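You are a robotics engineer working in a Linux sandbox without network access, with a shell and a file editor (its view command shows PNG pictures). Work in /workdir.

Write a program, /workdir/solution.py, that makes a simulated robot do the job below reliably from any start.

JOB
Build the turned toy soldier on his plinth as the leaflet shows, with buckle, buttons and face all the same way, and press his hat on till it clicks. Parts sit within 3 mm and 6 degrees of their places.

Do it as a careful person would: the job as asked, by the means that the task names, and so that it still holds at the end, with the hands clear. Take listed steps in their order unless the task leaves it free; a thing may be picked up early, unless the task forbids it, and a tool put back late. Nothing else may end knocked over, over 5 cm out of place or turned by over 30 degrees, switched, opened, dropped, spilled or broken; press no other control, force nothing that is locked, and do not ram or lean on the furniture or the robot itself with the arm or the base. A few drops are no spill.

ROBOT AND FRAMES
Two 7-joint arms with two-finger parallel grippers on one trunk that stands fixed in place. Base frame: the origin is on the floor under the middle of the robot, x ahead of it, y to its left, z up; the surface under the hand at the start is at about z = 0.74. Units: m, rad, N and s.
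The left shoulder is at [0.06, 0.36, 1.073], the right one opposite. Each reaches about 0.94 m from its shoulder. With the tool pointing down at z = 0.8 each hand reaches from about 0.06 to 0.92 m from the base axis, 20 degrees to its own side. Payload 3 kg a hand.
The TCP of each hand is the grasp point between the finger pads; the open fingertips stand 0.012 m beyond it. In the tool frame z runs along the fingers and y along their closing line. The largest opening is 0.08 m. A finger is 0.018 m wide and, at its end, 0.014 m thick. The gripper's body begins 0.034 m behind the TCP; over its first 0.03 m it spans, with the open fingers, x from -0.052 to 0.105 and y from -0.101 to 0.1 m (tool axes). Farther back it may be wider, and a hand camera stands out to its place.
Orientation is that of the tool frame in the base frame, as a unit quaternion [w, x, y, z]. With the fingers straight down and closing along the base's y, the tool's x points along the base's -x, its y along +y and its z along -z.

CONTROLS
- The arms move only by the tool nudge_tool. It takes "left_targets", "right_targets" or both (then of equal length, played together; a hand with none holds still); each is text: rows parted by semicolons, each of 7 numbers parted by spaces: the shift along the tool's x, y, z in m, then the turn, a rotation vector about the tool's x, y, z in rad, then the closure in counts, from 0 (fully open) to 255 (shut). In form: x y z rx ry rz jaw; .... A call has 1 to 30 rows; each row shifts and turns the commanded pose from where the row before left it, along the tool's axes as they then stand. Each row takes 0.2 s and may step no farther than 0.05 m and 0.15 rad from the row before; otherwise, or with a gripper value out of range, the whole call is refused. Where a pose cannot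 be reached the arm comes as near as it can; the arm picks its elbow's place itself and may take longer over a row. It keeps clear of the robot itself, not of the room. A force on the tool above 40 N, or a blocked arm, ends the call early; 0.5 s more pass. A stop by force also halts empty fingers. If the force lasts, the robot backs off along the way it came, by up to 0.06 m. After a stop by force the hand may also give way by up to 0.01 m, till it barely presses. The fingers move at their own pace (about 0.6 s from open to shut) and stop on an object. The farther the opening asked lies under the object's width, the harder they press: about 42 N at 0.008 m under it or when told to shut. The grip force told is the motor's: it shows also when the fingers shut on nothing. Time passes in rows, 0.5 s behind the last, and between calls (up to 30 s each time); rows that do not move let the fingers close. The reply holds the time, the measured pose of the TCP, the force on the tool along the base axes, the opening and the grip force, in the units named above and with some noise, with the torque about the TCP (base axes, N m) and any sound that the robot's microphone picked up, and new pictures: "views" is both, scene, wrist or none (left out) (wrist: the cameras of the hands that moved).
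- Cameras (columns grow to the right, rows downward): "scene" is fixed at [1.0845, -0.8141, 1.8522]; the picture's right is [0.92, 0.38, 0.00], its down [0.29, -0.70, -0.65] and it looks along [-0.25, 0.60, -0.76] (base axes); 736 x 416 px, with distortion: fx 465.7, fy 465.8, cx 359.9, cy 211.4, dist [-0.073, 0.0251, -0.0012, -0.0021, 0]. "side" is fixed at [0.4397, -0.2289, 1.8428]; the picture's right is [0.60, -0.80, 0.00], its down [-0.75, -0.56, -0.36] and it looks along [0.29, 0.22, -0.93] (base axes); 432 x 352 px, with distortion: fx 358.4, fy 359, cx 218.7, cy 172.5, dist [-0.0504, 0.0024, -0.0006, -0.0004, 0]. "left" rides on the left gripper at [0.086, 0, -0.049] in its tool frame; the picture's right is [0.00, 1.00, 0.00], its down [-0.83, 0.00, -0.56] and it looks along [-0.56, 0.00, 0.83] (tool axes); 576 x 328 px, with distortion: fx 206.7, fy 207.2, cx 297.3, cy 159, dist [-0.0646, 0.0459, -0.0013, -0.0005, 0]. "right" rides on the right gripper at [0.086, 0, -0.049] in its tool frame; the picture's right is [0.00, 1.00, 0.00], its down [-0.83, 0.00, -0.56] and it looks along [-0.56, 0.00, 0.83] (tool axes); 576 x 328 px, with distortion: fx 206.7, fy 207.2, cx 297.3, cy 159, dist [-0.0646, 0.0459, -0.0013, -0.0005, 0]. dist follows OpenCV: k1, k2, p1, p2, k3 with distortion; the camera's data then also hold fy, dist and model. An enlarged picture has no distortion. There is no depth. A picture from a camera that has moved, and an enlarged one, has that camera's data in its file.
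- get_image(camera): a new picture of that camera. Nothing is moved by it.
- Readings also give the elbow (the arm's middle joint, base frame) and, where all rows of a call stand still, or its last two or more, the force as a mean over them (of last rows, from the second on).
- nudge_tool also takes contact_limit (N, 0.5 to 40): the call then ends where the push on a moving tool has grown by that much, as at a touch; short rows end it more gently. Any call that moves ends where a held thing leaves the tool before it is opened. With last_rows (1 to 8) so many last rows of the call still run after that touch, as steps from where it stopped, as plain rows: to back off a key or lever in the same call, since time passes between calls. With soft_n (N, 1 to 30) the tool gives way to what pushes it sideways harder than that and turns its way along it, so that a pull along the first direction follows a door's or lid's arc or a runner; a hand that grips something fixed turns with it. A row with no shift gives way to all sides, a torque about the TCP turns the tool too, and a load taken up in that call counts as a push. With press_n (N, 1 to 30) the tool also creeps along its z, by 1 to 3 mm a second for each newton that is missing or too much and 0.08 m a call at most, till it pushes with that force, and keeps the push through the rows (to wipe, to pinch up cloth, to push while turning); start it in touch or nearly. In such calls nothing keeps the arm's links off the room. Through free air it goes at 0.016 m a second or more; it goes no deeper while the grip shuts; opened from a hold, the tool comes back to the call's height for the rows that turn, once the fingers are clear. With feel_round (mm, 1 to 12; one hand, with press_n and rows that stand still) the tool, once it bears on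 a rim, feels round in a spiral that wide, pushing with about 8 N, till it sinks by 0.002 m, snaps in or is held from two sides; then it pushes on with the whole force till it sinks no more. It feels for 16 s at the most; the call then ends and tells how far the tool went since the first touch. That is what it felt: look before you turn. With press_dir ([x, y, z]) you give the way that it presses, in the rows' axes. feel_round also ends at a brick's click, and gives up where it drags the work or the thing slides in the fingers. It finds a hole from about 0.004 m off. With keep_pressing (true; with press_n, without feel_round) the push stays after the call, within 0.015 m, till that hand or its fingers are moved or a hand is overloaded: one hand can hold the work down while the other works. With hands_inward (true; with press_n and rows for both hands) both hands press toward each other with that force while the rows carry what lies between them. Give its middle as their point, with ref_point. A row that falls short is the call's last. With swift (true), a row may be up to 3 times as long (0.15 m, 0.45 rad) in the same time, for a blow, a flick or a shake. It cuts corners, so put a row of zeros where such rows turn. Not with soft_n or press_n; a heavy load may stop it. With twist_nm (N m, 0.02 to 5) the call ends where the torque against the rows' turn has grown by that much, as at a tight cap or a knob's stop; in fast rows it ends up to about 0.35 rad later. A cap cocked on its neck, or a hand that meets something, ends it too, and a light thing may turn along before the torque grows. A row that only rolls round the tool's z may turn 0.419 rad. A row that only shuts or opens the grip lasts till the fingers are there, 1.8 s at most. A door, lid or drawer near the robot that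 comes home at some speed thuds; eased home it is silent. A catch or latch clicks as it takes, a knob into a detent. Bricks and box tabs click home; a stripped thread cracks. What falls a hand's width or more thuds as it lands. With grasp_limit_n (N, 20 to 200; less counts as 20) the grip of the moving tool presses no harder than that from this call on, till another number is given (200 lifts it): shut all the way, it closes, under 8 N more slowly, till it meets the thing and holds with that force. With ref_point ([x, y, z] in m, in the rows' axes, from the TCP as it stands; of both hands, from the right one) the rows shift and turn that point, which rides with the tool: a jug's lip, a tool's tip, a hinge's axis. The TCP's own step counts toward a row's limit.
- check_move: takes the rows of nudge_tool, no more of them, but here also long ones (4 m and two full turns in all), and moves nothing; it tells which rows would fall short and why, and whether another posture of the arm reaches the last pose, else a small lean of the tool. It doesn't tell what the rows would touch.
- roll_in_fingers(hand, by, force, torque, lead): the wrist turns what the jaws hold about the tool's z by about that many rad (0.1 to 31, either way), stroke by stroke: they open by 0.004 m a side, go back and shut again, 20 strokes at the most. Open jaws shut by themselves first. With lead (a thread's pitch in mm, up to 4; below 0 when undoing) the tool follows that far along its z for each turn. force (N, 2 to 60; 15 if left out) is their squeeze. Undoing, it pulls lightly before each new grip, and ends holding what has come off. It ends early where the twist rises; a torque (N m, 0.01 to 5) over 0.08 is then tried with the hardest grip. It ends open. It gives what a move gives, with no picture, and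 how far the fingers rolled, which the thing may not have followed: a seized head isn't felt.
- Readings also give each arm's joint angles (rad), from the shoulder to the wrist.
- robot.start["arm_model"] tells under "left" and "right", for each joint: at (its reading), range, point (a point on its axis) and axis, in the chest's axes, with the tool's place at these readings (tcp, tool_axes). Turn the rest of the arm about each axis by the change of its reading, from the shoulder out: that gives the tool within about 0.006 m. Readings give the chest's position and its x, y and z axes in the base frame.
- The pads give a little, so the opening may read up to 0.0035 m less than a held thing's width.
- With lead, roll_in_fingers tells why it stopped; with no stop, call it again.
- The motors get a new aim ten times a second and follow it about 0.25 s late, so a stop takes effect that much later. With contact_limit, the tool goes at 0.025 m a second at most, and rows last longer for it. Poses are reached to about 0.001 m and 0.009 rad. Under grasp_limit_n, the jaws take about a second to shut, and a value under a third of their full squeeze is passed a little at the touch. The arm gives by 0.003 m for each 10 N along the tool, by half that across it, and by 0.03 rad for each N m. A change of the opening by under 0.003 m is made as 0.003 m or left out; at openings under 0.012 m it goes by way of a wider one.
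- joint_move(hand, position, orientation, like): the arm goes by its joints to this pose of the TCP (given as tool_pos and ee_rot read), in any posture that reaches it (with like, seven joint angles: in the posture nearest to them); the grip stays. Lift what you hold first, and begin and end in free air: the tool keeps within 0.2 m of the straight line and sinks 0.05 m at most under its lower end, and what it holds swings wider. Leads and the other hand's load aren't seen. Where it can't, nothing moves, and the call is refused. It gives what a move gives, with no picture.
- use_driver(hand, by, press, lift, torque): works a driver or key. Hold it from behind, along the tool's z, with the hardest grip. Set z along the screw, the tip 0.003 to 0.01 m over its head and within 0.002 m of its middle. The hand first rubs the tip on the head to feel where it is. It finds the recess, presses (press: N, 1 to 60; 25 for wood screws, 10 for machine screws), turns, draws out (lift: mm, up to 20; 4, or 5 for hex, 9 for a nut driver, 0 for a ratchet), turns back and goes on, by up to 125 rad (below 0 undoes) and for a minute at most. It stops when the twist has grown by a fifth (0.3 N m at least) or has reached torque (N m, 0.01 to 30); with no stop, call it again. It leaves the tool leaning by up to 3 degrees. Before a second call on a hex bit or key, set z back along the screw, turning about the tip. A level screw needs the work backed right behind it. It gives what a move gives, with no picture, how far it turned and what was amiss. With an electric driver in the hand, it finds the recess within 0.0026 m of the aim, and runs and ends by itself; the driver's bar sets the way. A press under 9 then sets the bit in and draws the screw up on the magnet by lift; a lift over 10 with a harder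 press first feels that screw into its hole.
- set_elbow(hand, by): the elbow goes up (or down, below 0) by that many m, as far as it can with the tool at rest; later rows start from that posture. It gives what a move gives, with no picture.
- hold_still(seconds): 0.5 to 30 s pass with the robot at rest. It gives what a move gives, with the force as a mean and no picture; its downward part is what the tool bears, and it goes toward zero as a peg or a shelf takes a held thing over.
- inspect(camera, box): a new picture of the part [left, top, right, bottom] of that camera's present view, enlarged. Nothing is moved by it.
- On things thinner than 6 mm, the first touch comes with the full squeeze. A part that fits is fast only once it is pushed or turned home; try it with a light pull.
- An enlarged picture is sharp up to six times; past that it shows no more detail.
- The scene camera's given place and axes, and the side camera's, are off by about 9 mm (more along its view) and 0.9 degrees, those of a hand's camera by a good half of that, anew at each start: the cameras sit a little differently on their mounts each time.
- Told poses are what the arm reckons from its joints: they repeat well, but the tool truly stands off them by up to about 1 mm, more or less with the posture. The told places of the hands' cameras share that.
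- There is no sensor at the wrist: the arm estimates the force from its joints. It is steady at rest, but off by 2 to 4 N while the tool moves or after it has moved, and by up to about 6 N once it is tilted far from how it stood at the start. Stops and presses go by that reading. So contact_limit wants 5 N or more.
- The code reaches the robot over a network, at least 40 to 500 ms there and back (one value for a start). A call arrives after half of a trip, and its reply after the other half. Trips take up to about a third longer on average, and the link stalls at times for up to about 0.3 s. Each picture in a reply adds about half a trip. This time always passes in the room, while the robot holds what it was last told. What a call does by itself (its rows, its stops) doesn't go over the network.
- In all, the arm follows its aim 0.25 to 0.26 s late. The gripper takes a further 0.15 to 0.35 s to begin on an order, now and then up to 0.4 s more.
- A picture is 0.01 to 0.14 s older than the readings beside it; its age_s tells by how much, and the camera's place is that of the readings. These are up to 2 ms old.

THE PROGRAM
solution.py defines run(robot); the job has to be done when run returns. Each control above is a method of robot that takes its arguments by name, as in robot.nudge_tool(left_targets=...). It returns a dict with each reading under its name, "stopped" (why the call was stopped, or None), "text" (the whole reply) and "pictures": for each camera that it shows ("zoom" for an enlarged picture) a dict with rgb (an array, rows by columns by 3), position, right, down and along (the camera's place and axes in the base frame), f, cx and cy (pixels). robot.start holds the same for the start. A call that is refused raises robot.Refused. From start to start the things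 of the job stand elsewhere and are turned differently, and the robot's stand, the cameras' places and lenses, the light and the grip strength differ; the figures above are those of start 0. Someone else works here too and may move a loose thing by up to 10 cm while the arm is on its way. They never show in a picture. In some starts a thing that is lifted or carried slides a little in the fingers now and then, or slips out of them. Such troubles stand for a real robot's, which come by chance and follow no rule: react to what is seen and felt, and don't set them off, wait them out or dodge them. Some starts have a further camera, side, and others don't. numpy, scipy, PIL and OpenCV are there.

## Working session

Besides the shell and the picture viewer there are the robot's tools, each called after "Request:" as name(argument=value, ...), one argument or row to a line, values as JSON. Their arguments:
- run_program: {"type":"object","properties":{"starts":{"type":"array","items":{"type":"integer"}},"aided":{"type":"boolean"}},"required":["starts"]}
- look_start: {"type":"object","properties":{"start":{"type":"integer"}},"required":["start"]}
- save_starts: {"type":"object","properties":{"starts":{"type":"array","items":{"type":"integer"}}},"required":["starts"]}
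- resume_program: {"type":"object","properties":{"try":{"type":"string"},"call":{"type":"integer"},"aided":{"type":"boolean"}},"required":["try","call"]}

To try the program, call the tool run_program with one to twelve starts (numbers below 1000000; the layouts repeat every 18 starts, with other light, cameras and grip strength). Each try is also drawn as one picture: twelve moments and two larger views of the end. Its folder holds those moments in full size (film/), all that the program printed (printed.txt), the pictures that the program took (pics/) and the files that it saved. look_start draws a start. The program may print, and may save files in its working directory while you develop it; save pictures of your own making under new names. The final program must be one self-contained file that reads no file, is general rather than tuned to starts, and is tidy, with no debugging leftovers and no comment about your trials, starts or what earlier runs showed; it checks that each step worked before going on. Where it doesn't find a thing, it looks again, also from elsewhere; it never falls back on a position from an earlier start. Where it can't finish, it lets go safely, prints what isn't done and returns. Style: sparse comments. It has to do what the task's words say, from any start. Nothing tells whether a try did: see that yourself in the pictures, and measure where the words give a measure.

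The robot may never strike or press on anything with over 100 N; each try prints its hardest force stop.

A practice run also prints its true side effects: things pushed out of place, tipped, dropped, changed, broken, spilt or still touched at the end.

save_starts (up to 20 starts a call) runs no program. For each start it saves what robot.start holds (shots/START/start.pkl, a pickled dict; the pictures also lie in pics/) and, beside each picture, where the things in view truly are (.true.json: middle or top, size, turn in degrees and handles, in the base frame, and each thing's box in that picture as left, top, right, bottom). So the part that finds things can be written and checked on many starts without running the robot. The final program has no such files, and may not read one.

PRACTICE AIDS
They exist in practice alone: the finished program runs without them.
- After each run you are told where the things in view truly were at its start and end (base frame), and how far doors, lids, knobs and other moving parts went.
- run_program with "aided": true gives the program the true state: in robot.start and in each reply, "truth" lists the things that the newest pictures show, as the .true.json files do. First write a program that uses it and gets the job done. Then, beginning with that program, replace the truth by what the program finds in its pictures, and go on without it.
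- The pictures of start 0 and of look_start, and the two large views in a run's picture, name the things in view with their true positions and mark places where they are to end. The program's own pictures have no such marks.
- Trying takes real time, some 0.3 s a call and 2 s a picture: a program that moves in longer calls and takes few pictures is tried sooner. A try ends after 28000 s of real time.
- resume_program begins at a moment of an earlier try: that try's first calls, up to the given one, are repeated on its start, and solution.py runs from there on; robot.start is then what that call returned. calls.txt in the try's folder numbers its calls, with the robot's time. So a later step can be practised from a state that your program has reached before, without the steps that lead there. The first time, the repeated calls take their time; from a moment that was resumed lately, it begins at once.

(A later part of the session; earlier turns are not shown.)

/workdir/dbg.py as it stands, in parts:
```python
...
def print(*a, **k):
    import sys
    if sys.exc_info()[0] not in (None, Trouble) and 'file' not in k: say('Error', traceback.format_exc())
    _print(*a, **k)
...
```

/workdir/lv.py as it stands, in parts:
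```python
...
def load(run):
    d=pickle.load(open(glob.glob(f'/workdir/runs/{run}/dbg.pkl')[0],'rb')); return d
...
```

```bash
cd /workdir && sed -n 1900,2215p solution.py
```

```text
        if stopped and np.linalg.norm(goal[:3, 3] - hand.tcp[:3, 3]) > 0.003:
            raise Trouble(stopped)
        if stopped:
            hand.move(shifted(hand.aim, 0.0005 * UP))

    def lift(self, hand):
        hand.move(shifted(hand.aim, 0.008 * UP), step=0.002)
        hand.move(shifted(hand.aim, 0.022 * UP), step=0.008)

    def check_hold(self, hand):
        """Measures how the load sits in the fingers, which may have changed."""
        load = hand.load
        view = hand.snap(apply(hand.tcp, load.middle), load.shape.size + 0.006, [load])
        held = Thing(load.kind, view.tool @ load.T)
        if hand.width < 0.6 * hand.held:
            raise Trouble(f"the {load.kind} is no longer between the fingers")
        if in_sight(held, view):
            T, share = measure_held(held, view, load.score or 1.0)
            if share < 0.35:
                raise Trouble(f"the {load.kind} does not sit in the fingers as it should")
            load.T, load.score = inv(view.tool) @ T, max(share, load.score)

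    # ---- setting a part down

    def let_go(self, hand):
        thing = Thing(hand.load.kind, hand.tcp @ hand.load.T, berth=0.001)
        hand.load = None
        hand.open_to(hand.opening)
        self.room.things.append(thing)
        hand.back_off()
        return thing

    def set_down(self, plan):
        hand, end = plan.hand, plan.end @ plan.grip
        hand.travel(shifted(end, 0.03 * UP), plan.postures[1])
        if hand.glide(shifted(end, 0.012 * UP), step=0.004, contact_limit=8) or hand.glide(end, step=0.0015, contact_limit=6):
            hand.move(shifted(hand.aim, 0.0005 * UP))
        self.let_go(hand).berth = 0.004

    def shift(self, thing):
        """Moves a part that cannot be built in as it lies, or else one that is in the way of it."""
        beside = sorted(self.loose(), key=lambda t: np.linalg.norm(t.middle - thing.middle))
        leaflet = next(t for t in self.room.things if t.kind == "leaflet")
        for part in [t for t in beside if np.linalg.norm(t.middle - thing.middle) < 0.12]:
            hand = self.nearest_hand(part)
            if part is not thing:
                self.study(hand, part)
            plan = plan_shift(hand, part, self.builder(hand))
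            if not plan and leaflet.shape.distance(apply(inv(leaflet.T), part.middle)) < 0.1:
                leaflet.berth = 0.002
                plan = plan_shift(hand, part, self.builder(hand))
            if plan:
                self.grasp(part, plan)
                self.lift(hand)
                return self.set_down(plan)
        raise Trouble(f"no way to take the {thing.kind}")

    # ---- building a part in

    def over_seat(self, plan, step, height):
        """The tool's pose that has the load so high over its seat."""
        seat = self.seat(step)
        end = min(spins(step.kind, seat, 360), key=lambda T: np.linalg.norm(T[:3, :3] - plan.end[:3, :3]))
        return shifted(end, height * UP) @ inv(plan.hand.load.T)

    def height(self, plan, step):
        return (plan.hand.tcp - self.over_seat(plan, step, 0.0))[2, 3]

    def lower(self, plan, step, height, stride, force):
        """Lowers the load to that height over its seat; tells whether it met something on the way."""
        hand = plan.hand
        goal = shifted(hand.aim, (height - self.height(plan, step)) * UP)
        stopped = hand.glide(goal, step=stride, contact_limit=force)
        return bool(stopped)

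    def keep_to(self, plan, step):
        """The plan, or a new one if the load has slid in the fingers."""
        hand = plan.hand
        self.check_hold(hand)
        slide = plan.grip @ hand.load.T
        if np.linalg.norm(slide[:3, 3]) > 0.003 or np.linalg.norm(rotvec(slide[:3, :3])) > 4 * DEG:
            plan = plan_onward(hand, partial(seatings, step, self.seat(step)), step.depth * MM + 0.015)
        if plan is None:
            raise Trouble(f"the {step.kind} has slid in the fingers")
        return plan

    def locate_guide(self, hand, step, above):
        """Measures the part that guides the load, from places near the tool's pose above it."""
        mouth, views = self.seat(step)[:3, 3] + step.depth * MM * UP, []
        for tool in side_views(hand, above, mouth):
            hand.move(shifted(above, 0.03 * UP), tool)
            views.append(hand.snap(mouth - 0.012 * UP, 0.04, self.stack()))
        if not (self.locate_stack(views, self.stack(), (0.01, 0.01, 0.002), least=0.27)
                and self.locate_stack(views, [self.built(step.guide)], (0, 0, 0))):
            self.doubtful = True
            raise Trouble(f"the {step.guide} is not where it was")

    def start_on(self, plan, step, aim):
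        """Tries to start the load on its pegs or in its hole, aiming by so much along and across the fingers."""
        hand, depth = plan.hand, step.depth * MM
        aside = rot_z(heading(hand.tcp[:3, 1]) - np.pi / 2)[:, :2] @ aim
        hand.home_in(shifted(self.over_seat(plan, step, depth + 0.002), aside), hand.load.T[:3, 3])
        for _ in range(4):
            before = self.height(plan, step)
            self.lower(plan, step, depth - 0.006, 0.001, 6)
            if self.height(plan, step) < depth - 0.004 or self.height(plan, step) > before - 0.0007:
                break
        return self.height(plan, step) < depth - 0.004

    def push_home(self, plan, step):
        """Lowers the load to its seat; tells whether it truly went along."""
        hand, drop = plan.hand, max(plan.end[2, 3] - self.seat(step)[2, 3], 0.0008)
        for _ in range(3):
            if self.height(plan, step) < drop + 0.0008 or not self.lower(plan, step, drop, 0.002, 8):
                break
        self.check_hold(hand)
        _, high, turn = seat_error(Thing(step.kind, hand.tcp @ hand.load.T), self.seat(step))
        return high < step.depth * MM - 0.004 and turn < 15 * DEG

    def press(self, plan, step):
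        hand = plan.hand
        for force in (16, 26, 36):
            if not hand.snapped:
                self.lower(plan, step, -0.013, 0.001, force)
        self.presses, self.clicked = self.presses + 1, self.clicked or hand.snapped
        hand.move(shifted(hand.tcp, 0.0003 * UP), step=0.002)

    def build_in(self, plan, step):
        """Brings the load over its place, measures both, and lowers it in; gives the plan that it kept to."""
        hand, depth = plan.hand, step.depth * MM
        plan = self.keep_to(plan, step)
        for aim in AIMS:
            hand.travel(self.over_seat(plan, step, depth + 0.016), plan.postures[1])
            self.locate_guide(hand, step, self.over_seat(plan, step, depth + 0.016))
            hand.move(*(self.over_seat(plan, step, depth + h) for h in (0.04, 0.008)), step=0.012)
            plan, before = self.keep_to(plan, step), plan
            above = self.over_seat(plan, step, depth + 0.008)
            if np.linalg.norm(rotvec((inv(hand.tcp) @ above)[:3, :3])) < 12 * DEG:
                if plan is not before:
                    hand.move(above, step=0.003)
                if self.start_on(plan, step, aim) and self.push_home(plan, step):
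                    return plan
            hand.move(shifted(hand.aim, max(depth + 0.016 - self.height(plan, step), 0.014) * UP), step=0.004)
            plan = self.keep_to(plan, step)
        raise Trouble(f"the {step.kind} does not go in")

    def check_seat(self, hand, step, thing):
        """Looks whether the part sits in its place and counts it as built if so; forgets it if it is not there."""
        self.use(hand)
        hand.open_to(WIDEST)
        views, below, located = [], [], False
        for extent in ((0.001, 0.001, 0.006), (0.008, 0.008, step.depth * MM / 2 + 0.004)):
            thing.T = self.seat(step)
            views.append(hand.look_at(thing, views, (45, 58), KINDS[step.kind].fold == 1, self.stack()))
            below.append(hand.snap(thing.T[:3, 3] - 0.02 * UP, 0.06, self.stack() + [thing]))
            located = self.locate_stack(views + below, self.stack(), (0.006, 0.006, 0), [thing])
            seen = [view.behind(self.stack()) for view in views]
            guess = Thing(step.kind, shifted(self.seat(step), (extent[2] - 0.004) * UP))
            thing.T, share = measure(nudged(guess, seen, extent), seen, [extent[0], extent[0], 0.003, 0.02, 0.02, 0.1])
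            aside, high, turn = seat_error(thing, self.seat(step))
            pressed = step.kind != "hat" or self.clicked or self.presses > 2
            if located and pressed and share > 0.4 and aside < 0.0025 and abs(high) < 0.0018 and turn < 4 * DEG:
                spin = heading((inv(self.seat(step)) @ thing.T)[:3, 0]) * (KINDS[step.kind].fold > 0)
                thing.T, thing.built, thing.berth = self.seat(step) @ pose(R=rot_z(spin)), True, 0.0
                self.done += 1
                return
        if not located:
            raise Trouble("the plinth is not where it was")
        if share < 0.45:
            mouth = self.seat(step)[:3, 3] + step.depth * MM * UP
            askew = search(step.kind, mouth, seen, ANY_TILT, mouth[2] - TABLE - np.array([0, 0.006, 0.012, 0.02]))
            thing.T = askew.T
            if askew.score < 0.4:
                self.room.things.remove(thing)

    # ---- turning the face to the front

    def face_error(self, hand):
        """How far the face is turned from buckle and buttons."""
        belt, chest, head = (self.built(kind) for kind in ("belt", "chest", "head"))
        self.use(hand)
        hand.open_to(WIDEST)
        face = hand.look_at(head, [], (58, 70), True, self.stack())
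        body = hand.snap(apply(chest.T, (0, -0.015, 0.01)), 0.035, self.stack())
        if not self.locate_stack([face, body], self.stack(), (0.006, 0.006, 0)):
            raise Trouble("the plinth is not where it was")
        for part, view in ((belt, body), (chest, body), (head, face)):
            spin, share = measure_spin(part, [view.behind(t for t in self.stack() if t is not part)])
            if share < 0.4:
                raise Trouble(f"the {part.kind} does not show well")
            part.T = part.T @ pose(R=rot_z(spin))
        return wrap(heading(head.T[:3, 0]) - heading(belt.T[:3, 0] + chest.T[:3, 0]))

    def turn_hat(self, hand, angle):
        hat = self.built("hat")
        plan = plan_move(hand, hat, side_grips("hat"), partial(seatings, STEPS[-2], hat.T), 0.01)
        if plan is None:
            raise Trouble("no way to take the hat")
        self.grasp(hat, plan)
        self.shift_stack(pose(hat.T[:3, 3] - self.seat(STEPS[-2])[:3, 3]))
        hat.T, hand.load = self.seat(STEPS[-2]), None
        self.room.things.append(hat)
        hand.move(turned_about(hand.aim, hat.middle, rot_z(angle)))
        hand.open_to(hand.opening)
        hand.back_off()

    def face_front(self):
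        """The head turns freely on its peg, and may have done so under the hat."""
        hand = self.nearest_hand(self.built("plinth"))
        while self.looks < 4 and not self.facing:
            self.looks += 1
            error = self.face_error(hand)
            self.facing = abs(error) < (2 + 0.5 * self.looks) * DEG
            if not self.facing:
                self.turn_hat(hand, -error)

    # ---- the steps

    def do_step(self, step):
        if step.kind == "plume":
            self.face_front()
        seat = self.seat(step)
        parts = [t for t in self.loose() if t.kind == step.kind]
        if not parts:
            raise Trouble(f"no {step.kind} is to be seen")
        thing = min(parts, key=lambda t: np.linalg.norm(t.middle - seat[:3, 3]))
        hand = self.nearest_hand(thing)
        builder = self.builder(hand)
        aside, high, turn = seat_error(thing, seat)
        started = aside < 0.003 and high < step.depth * MM - 0.002 and turn < 10 * DEG
        if not started:
            self.study(hand, thing)
        plan = plan_step(hand, thing, step, seat)
        if builder is not hand and (plan is None or plan.cost > 2):
            plan = min(filter(None, (plan, plan_step(builder, thing, step, seat))), key=lambda p: p.cost, default=None)
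        if plan is None:
            return self.shift(thing)
        self.grasp(thing, plan)
        hand = plan.hand
        if started:
            held = hand.tcp @ hand.load.T
            plan.end = shifted(min(spins(step.kind, seat, 360), key=lambda T: np.linalg.norm(T - held)), MM * UP)
            hand.move(self.over_seat(plan, step, high + 0.0005), step=0.002)
            self.push_home(plan, step)
        else:
            self.lift(hand)
            plan = self.build_in(plan, step)
        if step.kind == "hat":
            self.press(plan, step)
        self.check_seat(hand, step, self.let_go(hand))

    def free_hands(self):
        for hand in self.hands:
            if not hand.parked:
                hand.withdraw()
            if hand.load:
                    self.check_hold(hand)
                self.set_down(plan_unload(hand, self.builder(hand)))

    def regain(self):
        """After a mishap: frees the hands and finds out anew where everything is."""
        self.free_hands()
        if not self.stack():
            self.prepare()
        views = self.survey()
        self.find_plinth(views)
        if self.doubtful:
            self.check_stack()
        step, self.doubtful = STEPS[self.done], False
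        offered = [t for t in self.loose() if t.kind == step.kind and t.T[2, 3] > TABLE + 0.015
                   and np.linalg.norm((t.middle - self.seat(step)[:3, 3])[:2]) < 0.012]
        self.room.things = [t for t in self.room.things if t not in offered]
        self.take_stock(views)
        if offered or sum(t.kind == step.kind for t in self.loose()) < sum(s.kind == step.kind for s in STEPS[self.done:]):
            self.room.things.append(Thing(step.kind, self.seat(step)))
            self.check_seat(self.nearest_hand(self.built("plinth")), step, self.room.things[-1])

    def build(self):
        unsure, tries, furthest = True, 0, 0
        while self.done < len(STEPS) and tries < MOST_TRIES:
            done, self.tried = self.done, []
            try:
                if unsure:
                    self.regain()
                unsure = False
                if self.done == done:
                    self.do_step(STEPS[done])
            except Exception as trouble:
                print(f"Looking again: {trouble}")
                unsure = True
            tries, self.room.mishaps = (0, []) if self.done > furthest else (tries + 1, self.room.mishaps + self.tried)
            furthest = max(furthest, self.done)

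    def leave(self):
        for _ in range(3):
                self.free_hands()
                for hand in self.hands:
                    hand.park()
                return
        print("The hands could not be taken clear.")


def run(robot):
    job = Job(robot)
    job.build()
    job.leave()
    if job.presses and not job.clicked:
        print("The hat did not click.")
    if job.looks and not job.facing:
        print("The face may not look the way of buckle and buttons.")
    if job.done < len(STEPS):
        print("Not built in:", ", ".join(step.kind for step in STEPS[job.done:]))
```

Request:
run_program(
  starts=[148,149,150,151,152,153,154,155,156,157],
)

```text
start 148: the program ran to its end; ended at 1214 s after 854 calls; force stops 0; side effects: none; picture: runs/049_start148/film.png
truly, at the start (base frame, m): dowelled plinth middle [0.728, 0.097, 0.787], turned 162.0 degrees; boot middle [0.698, 0.25, 0.762], turned 119.0 degrees; trouser leg middle [0.617, 0.377, 0.766], turned -5.0 degrees; boot middle [0.651, 0.527, 0.753], turned 110.0 degrees; trouser leg middle [0.622, 0.497, 0.751], turned -177.0 degrees; coat skirt middle [0.584, 0.246, 0.765], turned 151.0 degrees; belt middle [0.736, 0.402, 0.753], turned -4.0 degrees; buttoned chest middle [0.827, 0.229, 0.774], turned -37.0 degrees; shoulder yoke middle [0.818, 0.503, 0.757], turned 116.0 degrees; arm middle [0.874, -0.159, 0.757], turned 171.0 degrees; arm middle [0.854, -0.061, 0.754], turned 156.0 degrees; painted head middle [0.61, -0.366, 0.765], turned 139.0 degrees; hat brim middle [0.665, -0.293, 0.759], turned -90.0 degrees; plume middle [0.723, -0.387, 0.747], turned 117.0 degrees; tall hat middle [0.828, -0.33, 0.766], turned -81.0 degrees; soldier body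 board middle [0.734, 0.342, 0.744], turned -90.0 degrees
truly, at the end (base frame, m): dowelled plinth middle [0.726, 0.098, 0.787], turned 162.0 degrees; boot middle [0.739, 0.094, 0.775], turned 158.0 degrees; trouser leg middle [0.739, 0.094, 0.805], turned -9.0 degrees; boot middle [0.714, 0.102, 0.775], turned -69.0 degrees; trouser leg middle [0.713, 0.102, 0.805], turned 166.0 degrees; coat skirt middle [0.726, 0.098, 0.841], turned 161.0 degrees; belt middle [0.726, 0.097, 0.844], turned -18.0 degrees; buttoned chest middle [0.726, 0.098, 0.874], turned -18.0 degrees; shoulder yoke middle [0.726, 0.097, 0.902], turned -18.0 degrees; arm middle [0.691, 0.109, 0.876], turned 149.0 degrees; arm middle [0.76, 0.087, 0.876], turned 168.0 degrees; painted head middle [0.726, 0.097, 0.925], turned -17.0 degrees; hat brim middle [0.726, 0.097, 0.936], turned -55.0 degrees; plume middle [0.725, 0.097, 0.98], turned 79.0 degrees; tall hat middle [0.726, 0.097, 0.956], turned -100.0 degrees

start 149: the program ran to its end; ended at 1405 s after 874 calls; force stops 0; side effects: none; picture: runs/049_start149/film.png
truly, at the start (base frame, m): dowelled plinth middle [0.707, -0.02, 0.787], turned 158.0 degrees; boot middle [0.574, 0.195, 0.753], turned -12.0 degrees; trouser leg middle [0.861, 0.303, 0.766], turned -107.0 degrees; boot middle [0.624, 0.337, 0.762], turned 93.0 degrees; trouser leg middle [0.635, 0.397, 0.757], turned -94.0 degrees; coat skirt middle [0.6, 0.115, 0.765], turned 114.0 degrees; belt middle [0.758, 0.323, 0.753], turned -118.0 degrees; buttoned chest middle [0.827, 0.196, 0.774], turned 3.0 degrees; shoulder yoke middle [0.864, 0.399, 0.751], turned -153.0 degrees; arm middle [0.889, -0.33, 0.755], turned -79.0 degrees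; arm middle [0.897, -0.371, 0.753], turned -122.0 degrees; painted head middle [0.566, -0.2, 0.765], turned 33.0 degrees; hat brim middle [0.674, -0.39, 0.759], turned -88.0 degrees; plume middle [0.787, -0.43, 0.768], turned 28.0 degrees; tall hat middle [0.787, -0.298, 0.766], turned 169.0 degrees; soldier head board middle [0.746, -0.303, 0.758], turned -88.0 degrees
truly, at the end (base frame, m): dowelled plinth middle [0.705, -0.02, 0.787], turned 158.0 degrees; boot middle [0.717, -0.025, 0.775], turned 42.0 degrees; trouser leg middle [0.717, -0.025, 0.805], turned 37.0 degrees; boot middle [0.692, -0.015, 0.775], turned -114.0 degrees; trouser leg middle [0.692, -0.015, 0.805], turned -177.0 degrees; coat skirt middle [0.705, -0.02, 0.841], turned 157.0 degrees; belt middle [0.705, -0.02, 0.844], turned -24.0 degrees; buttoned chest middle [0.705, -0.02, 0.874], turned -24.0 degrees; shoulder yoke middle [0.705, -0.02, 0.902], turned 155.0 degrees; arm middle [0.672, -0.004, 0.876], turned -133.0 degrees; arm middle [0.738, -0.035, 0.876], turned -171.0 degrees; painted head middle [0.706, -0.02, 0.925], turned -26.0 degrees; hat brim middle [0.706, -0.02, 0.936], turned -78.0 degrees; plume middle [0.705, -0.02, 0.98], turned 46.0 degrees; tall hat middle [0.706, -0.02, 0.956], turned 173.0 degrees
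Looking again: the yoke has moved

start 150: the program ran to its end; ended at 1434 s after 836 calls; force stops 0; side effects: none; picture: runs/049_start150/film.png
truly, at the start (base frame, m): dowelled plinth middle [0.73, -0.081, 0.787], turned 126.0 degrees; boot middle [0.577, 0.147, 0.751], turned 94.0 degrees; trouser leg middle [0.774, 0.28, 0.766], turned 35.0 degrees; boot middle [0.645, 0.356, 0.753], turned -74.0 degrees; trouser leg middle [0.859, 0.244, 0.766], turned 1.0 degrees; coat skirt middle [0.652, 0.083, 0.768], turned -60.0 degrees; belt middle [0.743, 0.359, 0.744], turned 114.0 degrees; buttoned chest middle [0.862, 0.057, 0.77], turned -111.0 degrees; shoulder yoke middle [0.869, 0.341, 0.758], turned 94.0 degrees; arm middle [0.785, -0.256, 0.758], turned -150.0 degrees; arm middle [0.873, -0.246, 0.758], turned -178.0 degrees; painted head middle [0.686, -0.314, 0.774], turned -88.0 degrees; hat brim middle [0.683, -0.437, 0.759], turned -86.0 degrees; plume middle [0.709, -0.511, 0.759], turned -72.0 degrees; tall hat middle [0.755, -0.395, 0.766], turned 136.0 degrees; soldier body board middle [0.74, 0.203, 0.744], turned -90.0 degrees
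truly, at the end (base frame, m): dowelled plinth middle [0.729, -0.082, 0.787], turned 126.0 degrees; boot middle [0.737, -0.093, 0.775], turned 178.0 degrees; trouser leg middle [0.722, -0.071, 0.805], turned -62.0 degrees; boot middle [0.721, -0.071, 0.775], turned 134.0 degrees; trouser leg middle [0.737, -0.093, 0.805], turned -49.0 degrees; coat skirt middle [0.729, -0.082, 0.841], turned -54.0 degrees; belt middle [0.73, -0.082, 0.844], turned -54.0 degrees; buttoned chest middle [0.73, -0.082, 0.874], turned -55.0 degrees; shoulder yoke middle [0.729, -0.083, 0.902], turned 124.0 degrees; arm middle [0.75, -0.112, 0.876], turned 176.0 degrees; arm middle [0.709, -0.053, 0.876], turned 125.0 degrees; painted head middle [0.729, -0.083, 0.925], turned -56.0 degrees; hat brim middle [0.729, -0.082, 0.936], turned -22.0 degrees; plume middle [0.729, -0.083, 0.98], turned 1.0 degrees; tall hat middle [0.729, -0.083, 0.956], turned 171.0 degrees
Looking again: the head has moved

start 151: the program ran to its end; ended at 1209 s after 785 calls; force stops 0; side effects: none; picture: runs/049_start151/film.png
truly, at the start (base frame, m): dowelled plinth middle [0.672, -0.036, 0.787], turned -156.0 degrees; boot middle [0.575, 0.382, 0.753], turned 3.0 degrees; trouser leg middle [0.644, 0.297, 0.766], turned -121.0 degrees; boot middle [0.757, 0.414, 0.751], turned 167.0 degrees; trouser leg middle [0.752, 0.309, 0.766], turned -108.0 degrees; coat skirt middle [0.607, 0.217, 0.767], turned -168.0 degrees; belt middle [0.682, 0.397, 0.752], turned -82.0 degrees; buttoned chest middle [0.849, 0.11, 0.771], turned -140.0 degrees; shoulder yoke middle [0.863, 0.302, 0.76], turned -178.0 degrees; arm middle [0.908, -0.303, 0.748], turned 140.0 degrees;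 arm middle [0.828, -0.185, 0.757], turned -71.0 degrees; painted head middle [0.609, -0.226, 0.774], turned -123.0 degrees; hat brim middle [0.665, -0.393, 0.759], turned -90.0 degrees; plume middle [0.801, -0.461, 0.759], turned 161.0 degrees; tall hat middle [0.778, -0.362, 0.766], turned 97.0 degrees; soldier body board middle [0.747, 0.26, 0.744], turned -94.0 degrees
truly, at the end (base frame, m): dowelled plinth middle [0.672, -0.036, 0.787], turned -156.0 degrees; boot middle [0.659, -0.042, 0.775], turned -103.0 degrees; trouser leg middle [0.66, -0.042, 0.805], turned -120.0 degrees; boot middle [0.684, -0.031, 0.775], turned 45.0 degrees; trouser leg middle [0.684, -0.031, 0.805], turned -66.0 degrees; coat skirt middle [0.672, -0.036, 0.841], turned -156.0 degrees; belt middle [0.672, -0.036, 0.844], turned -156.0 degrees; buttoned chest middle [0.672, -0.036, 0.874], turned -156.0 degrees; shoulder yoke middle [0.672, -0.036, 0.902], turned 25.0 degrees; arm middle [0.705, -0.021, 0.876], turned -170.0 degrees; arm middle [0.638, -0.052, 0.876], turned -169.0 degrees; painted head middle [0.672, -0.037, 0.925], turned -154.0 degrees; hat brim middle [0.672, -0.036, 0.936], turned -25.0 degrees; plume middle [0.672, -0.036, 0.98], turned 174.0 degrees; tall hat middle [0.672, -0.037, 0.956], turned 156.0 degrees

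start 152: the program ran to its end; ended at 1171 s after 827 calls; force stops 0; side effects: none; picture: runs/049_start152/film.png
truly, at the start (base frame, m): dowelled plinth middle [0.646, 0.037, 0.787], turned 161.0 degrees; boot middle [0.567, 0.331, 0.753], turned 170.0 degrees; trouser leg middle [0.627, 0.475, 0.757], turned 178.0 degrees; boot middle [0.78, 0.455, 0.751], turned -178.0 degrees; trouser leg middle [0.747, 0.453, 0.751], turned -2.0 degrees; coat skirt middle [0.758, 0.189, 0.768], turned 19.0 degrees; belt middle [0.646, 0.313, 0.753], turned 140.0 degrees; buttoned chest middle [0.857, 0.16, 0.772], turned 67.0 degrees; shoulder yoke middle [0.865, 0.413, 0.76], turned -177.0 degrees; arm middle [0.882, -0.217, 0.754], turned 105.0 degrees; arm middle [0.887, -0.35, 0.756], turned -57.0 degrees; painted head middle [0.675, -0.189, 0.774], turned -170.0 degrees; hat brim middle [0.684, -0.38, 0.759], turned -78.0 degrees; plume middle [0.73, -0.268, 0.768], turned -149.0 degrees; tall hat middle [0.654, -0.312, 0.766], turned 7.0 degrees; soldier body board middle [0.761, 0.301, 0.744], turned -93.0 degrees
truly, at the end (base frame, m): dowelled plinth middle [0.648, 0.037, 0.787], turned 162.0 degrees; boot middle [0.661, 0.033, 0.775], turned -143.0 degrees; trouser leg middle [0.636, 0.041, 0.805], turned -45.0 degrees; boot middle [0.635, 0.041, 0.775], turned 97.0 degrees; trouser leg middle [0.661, 0.033, 0.805], turned 21.0 degrees; coat skirt middle [0.648, 0.038, 0.841], turned -18.0 degrees; belt middle [0.648, 0.038, 0.844], turned -18.0 degrees; buttoned chest middle [0.648, 0.038, 0.874], turned -18.0 degrees; shoulder yoke middle [0.648, 0.039, 0.902], turned 163.0 degrees; arm middle [0.613, 0.05, 0.876], turned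 -155.0 degrees; arm middle [0.683, 0.028, 0.876], turned -116.0 degrees; painted head middle [0.648, 0.039, 0.925], turned -18.0 degrees; hat brim middle [0.648, 0.039, 0.936], turned -57.0 degrees; plume middle [0.648, 0.039, 0.98], turned -108.0 degrees; tall hat middle [0.648, 0.039, 0.956], turned 9.0 degrees

start 153: the program ran to its end; ended at 1196 s after 837 calls; force stops 0; side effects: none; picture: runs/049_start153/film.png
truly, at the start (base frame, m): dowelled plinth middle [0.76, 0.068, 0.787], turned -28.0 degrees; boot middle [0.578, 0.413, 0.753], turned 68.0 degrees; trouser leg middle [0.632, 0.453, 0.766], turned -15.0 degrees; boot middle [0.714, 0.383, 0.762], turned 45.0 degrees; trouser leg middle [0.787, 0.507, 0.757], turned -113.0 degrees; coat skirt middle [0.75, 0.245, 0.768], turned 139.0 degrees; belt middle [0.648, 0.375, 0.753], turned 113.0 degrees; buttoned chest middle [0.863, 0.234, 0.774], turned 139.0 degrees; shoulder yoke middle [0.866, 0.388, 0.76], turned -59.0 degrees; arm middle [0.925, -0.215, 0.748], turned -160.0 degrees; arm middle [0.788, -0.072, 0.748], turned -72.0 degrees; painted head middle [0.633, -0.274, 0.774], turned 122.0 degrees; hat brim middle [0.661, -0.341, 0.759], turned -81.0 degrees; plume middle [0.737, -0.349, 0.768], turned -150.0 degrees; tall hat middle [0.745, -0.249, 0.766], turned 54.0 degrees; soldier head board middle [0.721, -0.245, 0.758], turned -81.0 degrees
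truly, at the end (base frame, m): dowelled plinth middle [0.758, 0.068, 0.787], turned -28.0 degrees; boot middle [0.746, 0.074, 0.775], turned -78.0 degrees; trouser leg middle [0.77, 0.062, 0.805], turned -67.0 degrees; boot middle [0.77, 0.062, 0.775], turned 108.0 degrees; trouser leg middle [0.746, 0.074, 0.805], turned -135.0 degrees; coat skirt middle [0.758, 0.068, 0.841], turned 153.0 degrees; belt middle [0.758, 0.067, 0.844], turned -27.0 degrees; buttoned chest middle [0.759, 0.068, 0.874], turned -27.0 degrees; shoulder yoke middle [0.759, 0.067, 0.902], turned -27.0 degrees; arm middle [0.726, 0.084, 0.876], turned -159.0 degrees; arm middle [0.791, 0.051, 0.876], turned -46.0 degrees; painted head middle [0.758, 0.067, 0.925], turned -27.0 degrees; hat brim middle [0.758, 0.067, 0.936], turned -28.0 degrees; plume middle [0.758, 0.067, 0.98], turned -55.0 degrees; tall hat middle [0.758, 0.067, 0.956], turned 91.0 degrees
Looking again: the belt is not where it was

start 154: the program ran to its end; ended at 1313 s after 809 calls; force stops 0; side effects: none; picture: runs/049_start154/film.png
truly, at the start (base frame, m): dowelled plinth middle [0.746, -0.128, 0.787], turned -30.0 degrees; boot middle [0.572, 0.048, 0.753], turned 124.0 degrees; trouser leg middle [0.618, 0.226, 0.766], turned 74.0 degrees; boot middle [0.798, 0.322, 0.753], turned -86.0 degrees; trouser leg middle [0.714, 0.303, 0.757], turned -109.0 degrees; coat skirt middle [0.651, 0.095, 0.768], turned 91.0 degrees; belt middle [0.713, 0.222, 0.753], turned -94.0 degrees; buttoned chest middle [0.881, 0.033, 0.772], turned 56.0 degrees; shoulder yoke middle [0.831, 0.177, 0.76], turned 72.0 degrees; arm middle [0.919, -0.393, 0.753], turned -82.0 degrees; arm middle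 [0.9, -0.5, 0.749], turned 178.0 degrees; painted head middle [0.58, -0.34, 0.765], turned -172.0 degrees; hat brim middle [0.674, -0.513, 0.759], turned -91.0 degrees; plume middle [0.702, -0.417, 0.768], turned -10.0 degrees; tall hat middle [0.747, -0.574, 0.763], turned 161.0 degrees; soldier head board middle [0.751, -0.429, 0.758], turned -91.0 degrees
truly, at the end (base frame, m): dowelled plinth middle [0.746, -0.129, 0.787], turned -32.0 degrees; boot middle [0.758, -0.136, 0.775], turned -99.0 degrees; trouser leg middle [0.758, -0.136, 0.805], turned 44.0 degrees; boot middle [0.735, -0.122, 0.775], turned 140.0 degrees; trouser leg middle [0.735, -0.121, 0.805], turned 176.0 degrees; coat skirt middle [0.747, -0.129, 0.841], turned -33.0 degrees; belt middle [0.747, -0.129, 0.844], turned -32.0 degrees; buttoned chest middle [0.747, -0.129, 0.874], turned -32.0 degrees; shoulder yoke middle [0.747, -0.129, 0.902], turned 148.0 degrees; arm middle [0.778, -0.148, 0.876], turned 170.0 degrees; arm middle [0.716, -0.109, 0.876], turned 72.0 degrees; painted head middle [0.747, -0.129, 0.925], turned -31.0 degrees; hat brim middle [0.747, -0.129, 0.936], turned -43.0 degrees; plume middle [0.747, -0.129, 0.98], turned 2.0 degrees; tall hat middle [0.747, -0.129, 0.956], turned -154.0 degrees

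start 155: the program ran to its end; ended at 1477 s after 777 calls; force stops 0; side effects: none; picture: runs/049_start155/film.png
truly, at the start (base frame, m): dowelled plinth middle [0.674, -0.078, 0.787], turned -53.0 degrees; boot middle [0.576, 0.126, 0.751], turned -89.0 degrees; trouser leg middle [0.738, 0.34, 0.751], turned 171.0 degrees; boot middle [0.639, 0.371, 0.753], turned -163.0 degrees; trouser leg middle [0.67, 0.24, 0.766], turned 14.0 degrees; coat skirt middle [0.7, 0.098, 0.768], turned 108.0 degrees; belt middle [0.614, 0.252, 0.753], turned -92.0 degrees; buttoned chest middle [0.844, 0.132, 0.774], turned -105.0 degrees; shoulder yoke middle [0.858, 0.234, 0.76], turned -107.0 degrees; arm middle [0.794, -0.217, 0.754], turned 20.0 degrees; arm middle [0.779, -0.299, 0.757], turned -93.0 degrees; painted head middle [0.584, -0.382, 0.77], turned -98.0 degrees; hat brim middle [0.665, -0.443, 0.759], turned -90.0 degrees; plume middle [0.768, -0.382, 0.768], turned -7.0 degrees; tall hat middle [0.694, -0.515, 0.757], turned -90.0 degrees; soldier body board middle [0.73, 0.193, 0.744], turned -93.0 degrees
truly, at the end (base frame, m): dowelled plinth middle [0.672, -0.076, 0.787], turned -52.0 degrees; boot middle [0.68, -0.087, 0.775], turned -33.0 degrees; trouser leg middle [0.664, -0.066, 0.805], turned 136.0 degrees; boot middle [0.664, -0.066, 0.775], turned 18.0 degrees; trouser leg middle [0.68, -0.087, 0.805], turned -41.0 degrees; coat skirt middle [0.672, -0.076, 0.841], turned 127.0 degrees; belt middle [0.673, -0.076, 0.844], turned -53.0 degrees; buttoned chest middle [0.673, -0.076, 0.874], turned -53.0 degrees; shoulder yoke middle [0.672, -0.076, 0.902], turned -53.0 degrees; arm middle [0.695, -0.106, 0.876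], turned -146.0 degrees; arm middle [0.65, -0.047, 0.876], turned -176.0 degrees; painted head middle [0.672, -0.076, 0.925], turned -52.0 degrees; hat brim middle [0.672, -0.076, 0.936], turned -19.0 degrees; plume middle [0.672, -0.076, 0.98], turned 62.0 degrees; tall hat middle [0.672, -0.076, 0.956], turned -69.0 degrees

start 156: the program ran to its end; ended at 1215 s after 833 calls; force stops 0; side effects: none; picture: runs/049_start156/film.png
truly, at the start (base frame, m): dowelled plinth middle [0.637, 0.05, 0.787], turned 178.0 degrees; boot middle [0.77, 0.279, 0.762], turned 28.0 degrees; trouser leg middle [0.823, 0.504, 0.757], turned 168.0 degrees; boot middle [0.74, 0.424, 0.762], turned 109.0 degrees; trouser leg middle [0.719, 0.338, 0.766], turned -70.0 degrees; coat skirt middle [0.612, 0.316, 0.765], turned -85.0 degrees; belt middle [0.613, 0.504, 0.744], turned -90.0 degrees; buttoned chest middle [0.867, 0.223, 0.774], turned -169.0 degrees; shoulder yoke middle [0.73, 0.519, 0.751], turned -41.0 degrees; arm middle [0.918, -0.326, 0.749], turned -24.0 degrees; arm middle [0.89, -0.238, 0.754], turned 46.0 degrees; painted head middle [0.626, -0.124, 0.774], turned -139.0 degrees; hat brim middle [0.665, -0.293, 0.759], turned -90.0 degrees; plume middle [0.841, -0.328, 0.768], turned -120.0 degrees; tall hat middle [0.771, -0.364, 0.757], turned -157.0 degrees; soldier body board middle [0.762, 0.341, 0.744], turned -92.0 degrees
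truly, at the end (base frame, m): dowelled plinth middle [0.635, 0.049, 0.787], turned 178.0 degrees; boot middle [0.649, 0.048, 0.775], turned -176.0 degrees; trouser leg middle [0.622, 0.049, 0.805], turned 97.0 degrees; boot middle [0.621, 0.049, 0.775], turned -10.0 degrees; trouser leg middle [0.649, 0.049, 0.805], turned -83.0 degrees; coat skirt middle [0.636, 0.049, 0.841], turned -1.0 degrees; belt middle [0.636, 0.049, 0.844], turned -1.0 degrees; buttoned chest middle [0.636, 0.049, 0.874], turned -1.0 degrees; shoulder yoke middle [0.636, 0.05, 0.902], turned 0.0 degrees; arm middle [0.672, 0.05, 0.876], turned -167.0 degrees; arm middle [0.599, 0.05, 0.876], turned 151.0 degrees; painted head middle [0.636, 0.05, 0.925], turned 0.0 degrees; hat brim middle [0.636, 0.05, 0.936], turned -51.0 degrees; plume middle [0.636, 0.05, 0.98], turned -59.0 degrees; tall hat middle [0.636, 0.05, 0.956], turned -138.0 degrees

start 157: the program ran to its end; ended at 1361 s after 874 calls; force stops 0; side effects: none; picture: runs/049_start157/film.png
truly, at the start (base frame, m): dowelled plinth middle [0.743, -0.012, 0.787], turned -180.0 degrees; boot middle [0.654, 0.134, 0.762], turned -139.0 degrees; trouser leg middle [0.714, 0.406, 0.751], turned -179.0 degrees; boot middle [0.767, 0.404, 0.753], turned 12.0 degrees; trouser leg middle [0.647, 0.228, 0.766], turned 149.0 degrees; coat skirt middle [0.576, 0.216, 0.759], turned 86.0 degrees; belt middle [0.629, 0.397, 0.75], turned -121.0 degrees; buttoned chest middle [0.799, 0.194, 0.774], turned -132.0 degrees; shoulder yoke middle [0.865, 0.303, 0.76], turned -16.0 degrees; arm middle [0.918, -0.27, 0.749], turned 76.0 degrees; arm middle [0.867, -0.155, 0.749], turned 87.0 degrees; painted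 head middle [0.568, -0.2, 0.765], turned 83.0 degrees; hat brim middle [0.665, -0.393, 0.759], turned -90.0 degrees; plume middle [0.669, -0.322, 0.768], turned 34.0 degrees; tall hat middle [0.759, -0.416, 0.766], turned 143.0 degrees; soldier body board middle [0.74, 0.253, 0.744], turned -90.0 degrees
truly, at the end (base frame, m): dowelled plinth middle [0.743, -0.011, 0.787], turned -179.0 degrees; boot middle [0.73, -0.011, 0.775], turned 101.0 degrees; trouser leg middle [0.757, -0.011, 0.805], turned -24.0 degrees; boot middle [0.756, -0.01, 0.775], turned -2.0 degrees; trouser leg middle [0.729, -0.011, 0.805], turned 165.0 degrees; coat skirt middle [0.743, -0.011, 0.841], turned -180.0 degrees; belt middle [0.743, -0.011, 0.844], turned -180.0 degrees; buttoned chest middle [0.743, -0.011, 0.874], turned -180.0 degrees; shoulder yoke middle [0.743, -0.011, 0.902], turned -1.0 degrees; arm middle [0.706, -0.01, 0.876], turned 153.0 degrees; arm middle [0.78, -0.012, 0.876], turned -163.0 degrees; painted head middle [0.742, -0.012, 0.925], turned 178.0 degrees; hat brim middle [0.742, -0.012, 0.936], turned -34.0 degrees; plume middle [0.742, -0.012, 0.98], turned 33.0 degrees; tall hat middle [0.742, -0.012, 0.956], turned 157.0 degrees
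Looking again: the arm has moved
```

```bash
cd /workdir && cp solution.py bak/final049.py && ls runs/049_start148 runs/049_start148/film; for s in 148 149 150 151 152 153 154 155 156 157; do echo "== $s: $(cat runs/049_start$s/printed.txt | tr '\n' '|')"; grep -n -i -E "click|thud|slip|left the|crack" runs/049_start$s/calls.txt | cut -c1-220 | head -8; done; sed -n 1,5p runs/049_start148/calls.txt | cut -c1-250
```

```text
runs/049_start148:
calls.txt
film
film.png
pics
printed.txt
solution.py

runs/049_start148/film:
00_0s.png
01_35s.png
02_101s.png
03_148s.png
04_206s.png
05_286s.png
06_399s.png
07_556s.png
08_764s.png
09_906s.png
10_1057s.png
11_1214s.png
== 148: 
== 149: Looking again: the yoke has moved|
== 150: Looking again: the head has moved|
== 151: 
== 152: 
== 153: Looking again: the belt is not where it was|
== 154: 
== 155: 
== 156: 
== 157: Looking again: the arm has moved|
1 1.1 s hold_still
2 2.1 s hold_still
3 4.3 s joint_move
4 6.2 s joint_move
5 9.2 s joint_move
```

View /workdir/runs/049_start149/film.png

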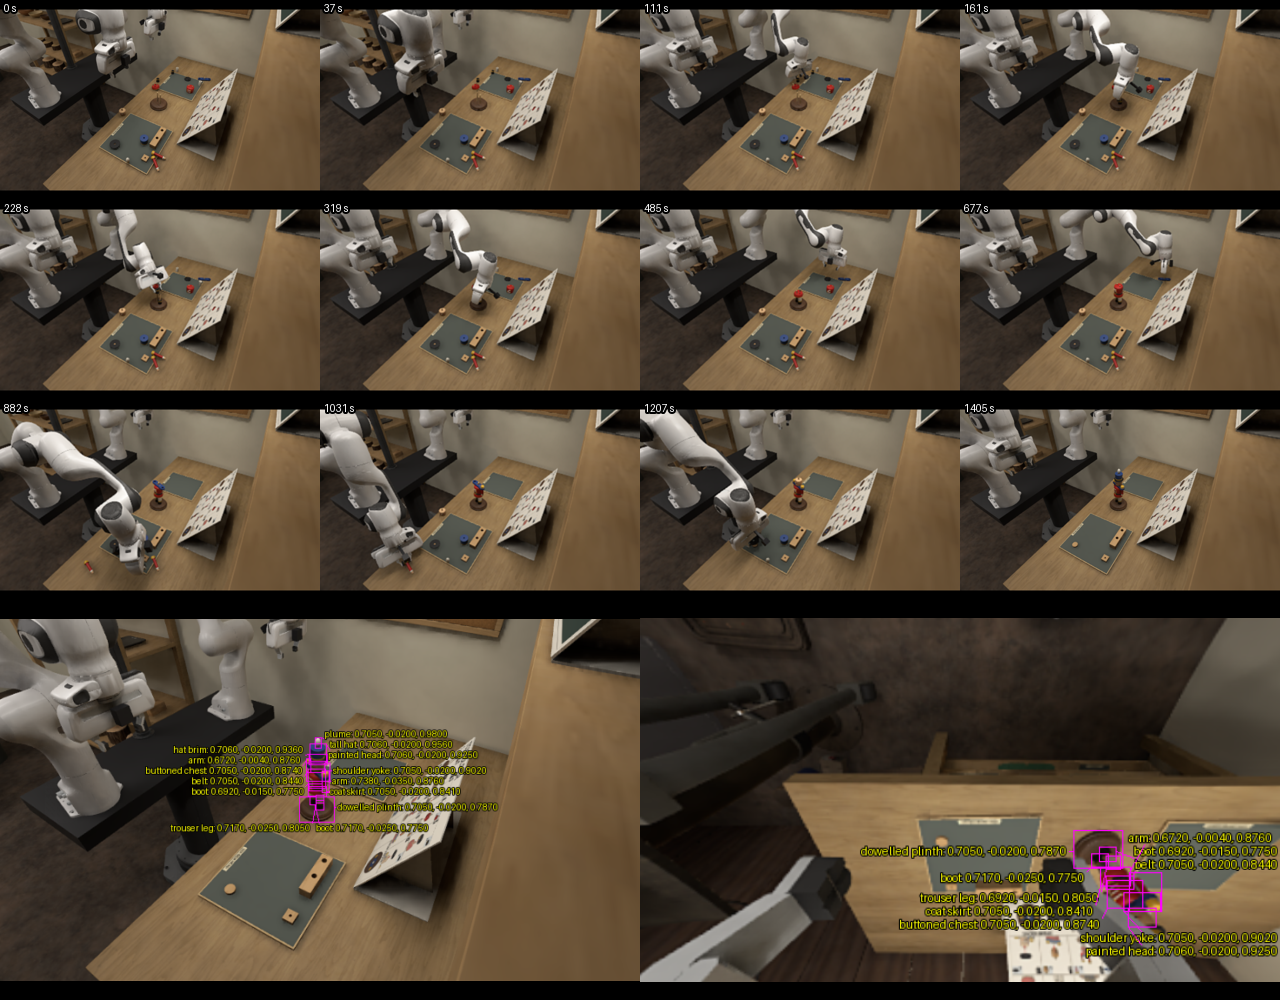

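```bash
cd /workdir && ls runs/049_start149/pics | head -5; ls runs/049_start149/pics | wc -l; cat runs/049_start149/pics/$(ls runs/049_start149/pics | grep json | sed -n 20p); echo; awk '{print $4,$5,$6,$7,$8}' runs/049_start149/calls.txt | sort | uniq -c | sort -rn | head -20
```

```text
000_left.json
000_left.png
000_right.json
000_right.png
000_scene.json
446
{"position": [0.5678, 0.1152, 1.1405], "right": [-0.0026, 1.0, -0.0043], "down": [0.8917, 0.0043, 0.4527], "along": [0.4527, -0.0027, -0.8917], "f": 520.3, "cx": 288.5, "cy": 396.7, "age_s": 0.036}
    326 nudge_tool    
    219 inspect    
    173 hold_still    
    156 joint_move    
```

```bash
cd /workdir && cat > t_ev.py <<'E'
import sys, json, glob, os, numpy as np, cv2
for s in sys.argv[1:]:
    d=f'runs/{s}/pics'
    fs=sorted(glob.glob(d+'/*_zoom.json'))
    tiles=[]
    for i,f in enumerate(fs):
        j=json.load(open(f))
        if j['position'][2]>1.12 and abs(j['f']-530)<40 and abs(j['right'][1])>0.99: tiles.append(i)
    groups=[]
    for i in tiles:
        if groups and i-groups[-1][-1]<=2: groups[-1].append(i)
        else: groups.append([i])
    print(s,[(g[0],g[-1]) for g in groups if len(g)>=6])
    for g in [g for g in groups if len(g)>=6][1:]:
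        ims=[]
        for f in fs[g[0]-6:g[0]]:
            im=cv2.imread(f[:-5]+'.png'); im=cv2.resize(im,(320,int(320*im.shape[0]/im.shape[1])))
            c=np.zeros((200,320,3),np.uint8); h=min(200,im.shape[0]); c[:h]=im[:h]
            cv2.putText(c,s[-3:]+' '+os.path.basename(f)[:3],(4,14),0,0.5,(0,255,255),1)
            ims.append(c)
        cv2.imwrite(f'v/ev_{s[-3:]}.png',np.vstack([np.hstack(ims[:3]),np.hstack(ims[3:])]))
E
python3 t_ev.py 049_start149 049_start150 049_start153 049_start157 && python3 -c "
import cv2,numpy as np
cv2.imwrite('v/ev_all.png',np.vstack([cv2.imread(f'v/ev_{s}.png') for s in (149,150,153,157)]))"
```

```text
049_start149 [(7, 21), (109, 120)]
049_start150 [(7, 21), (148, 159)]
049_start153 [(7, 21), (80, 91)]
049_start157 [(7, 21), (122, 133)]
```

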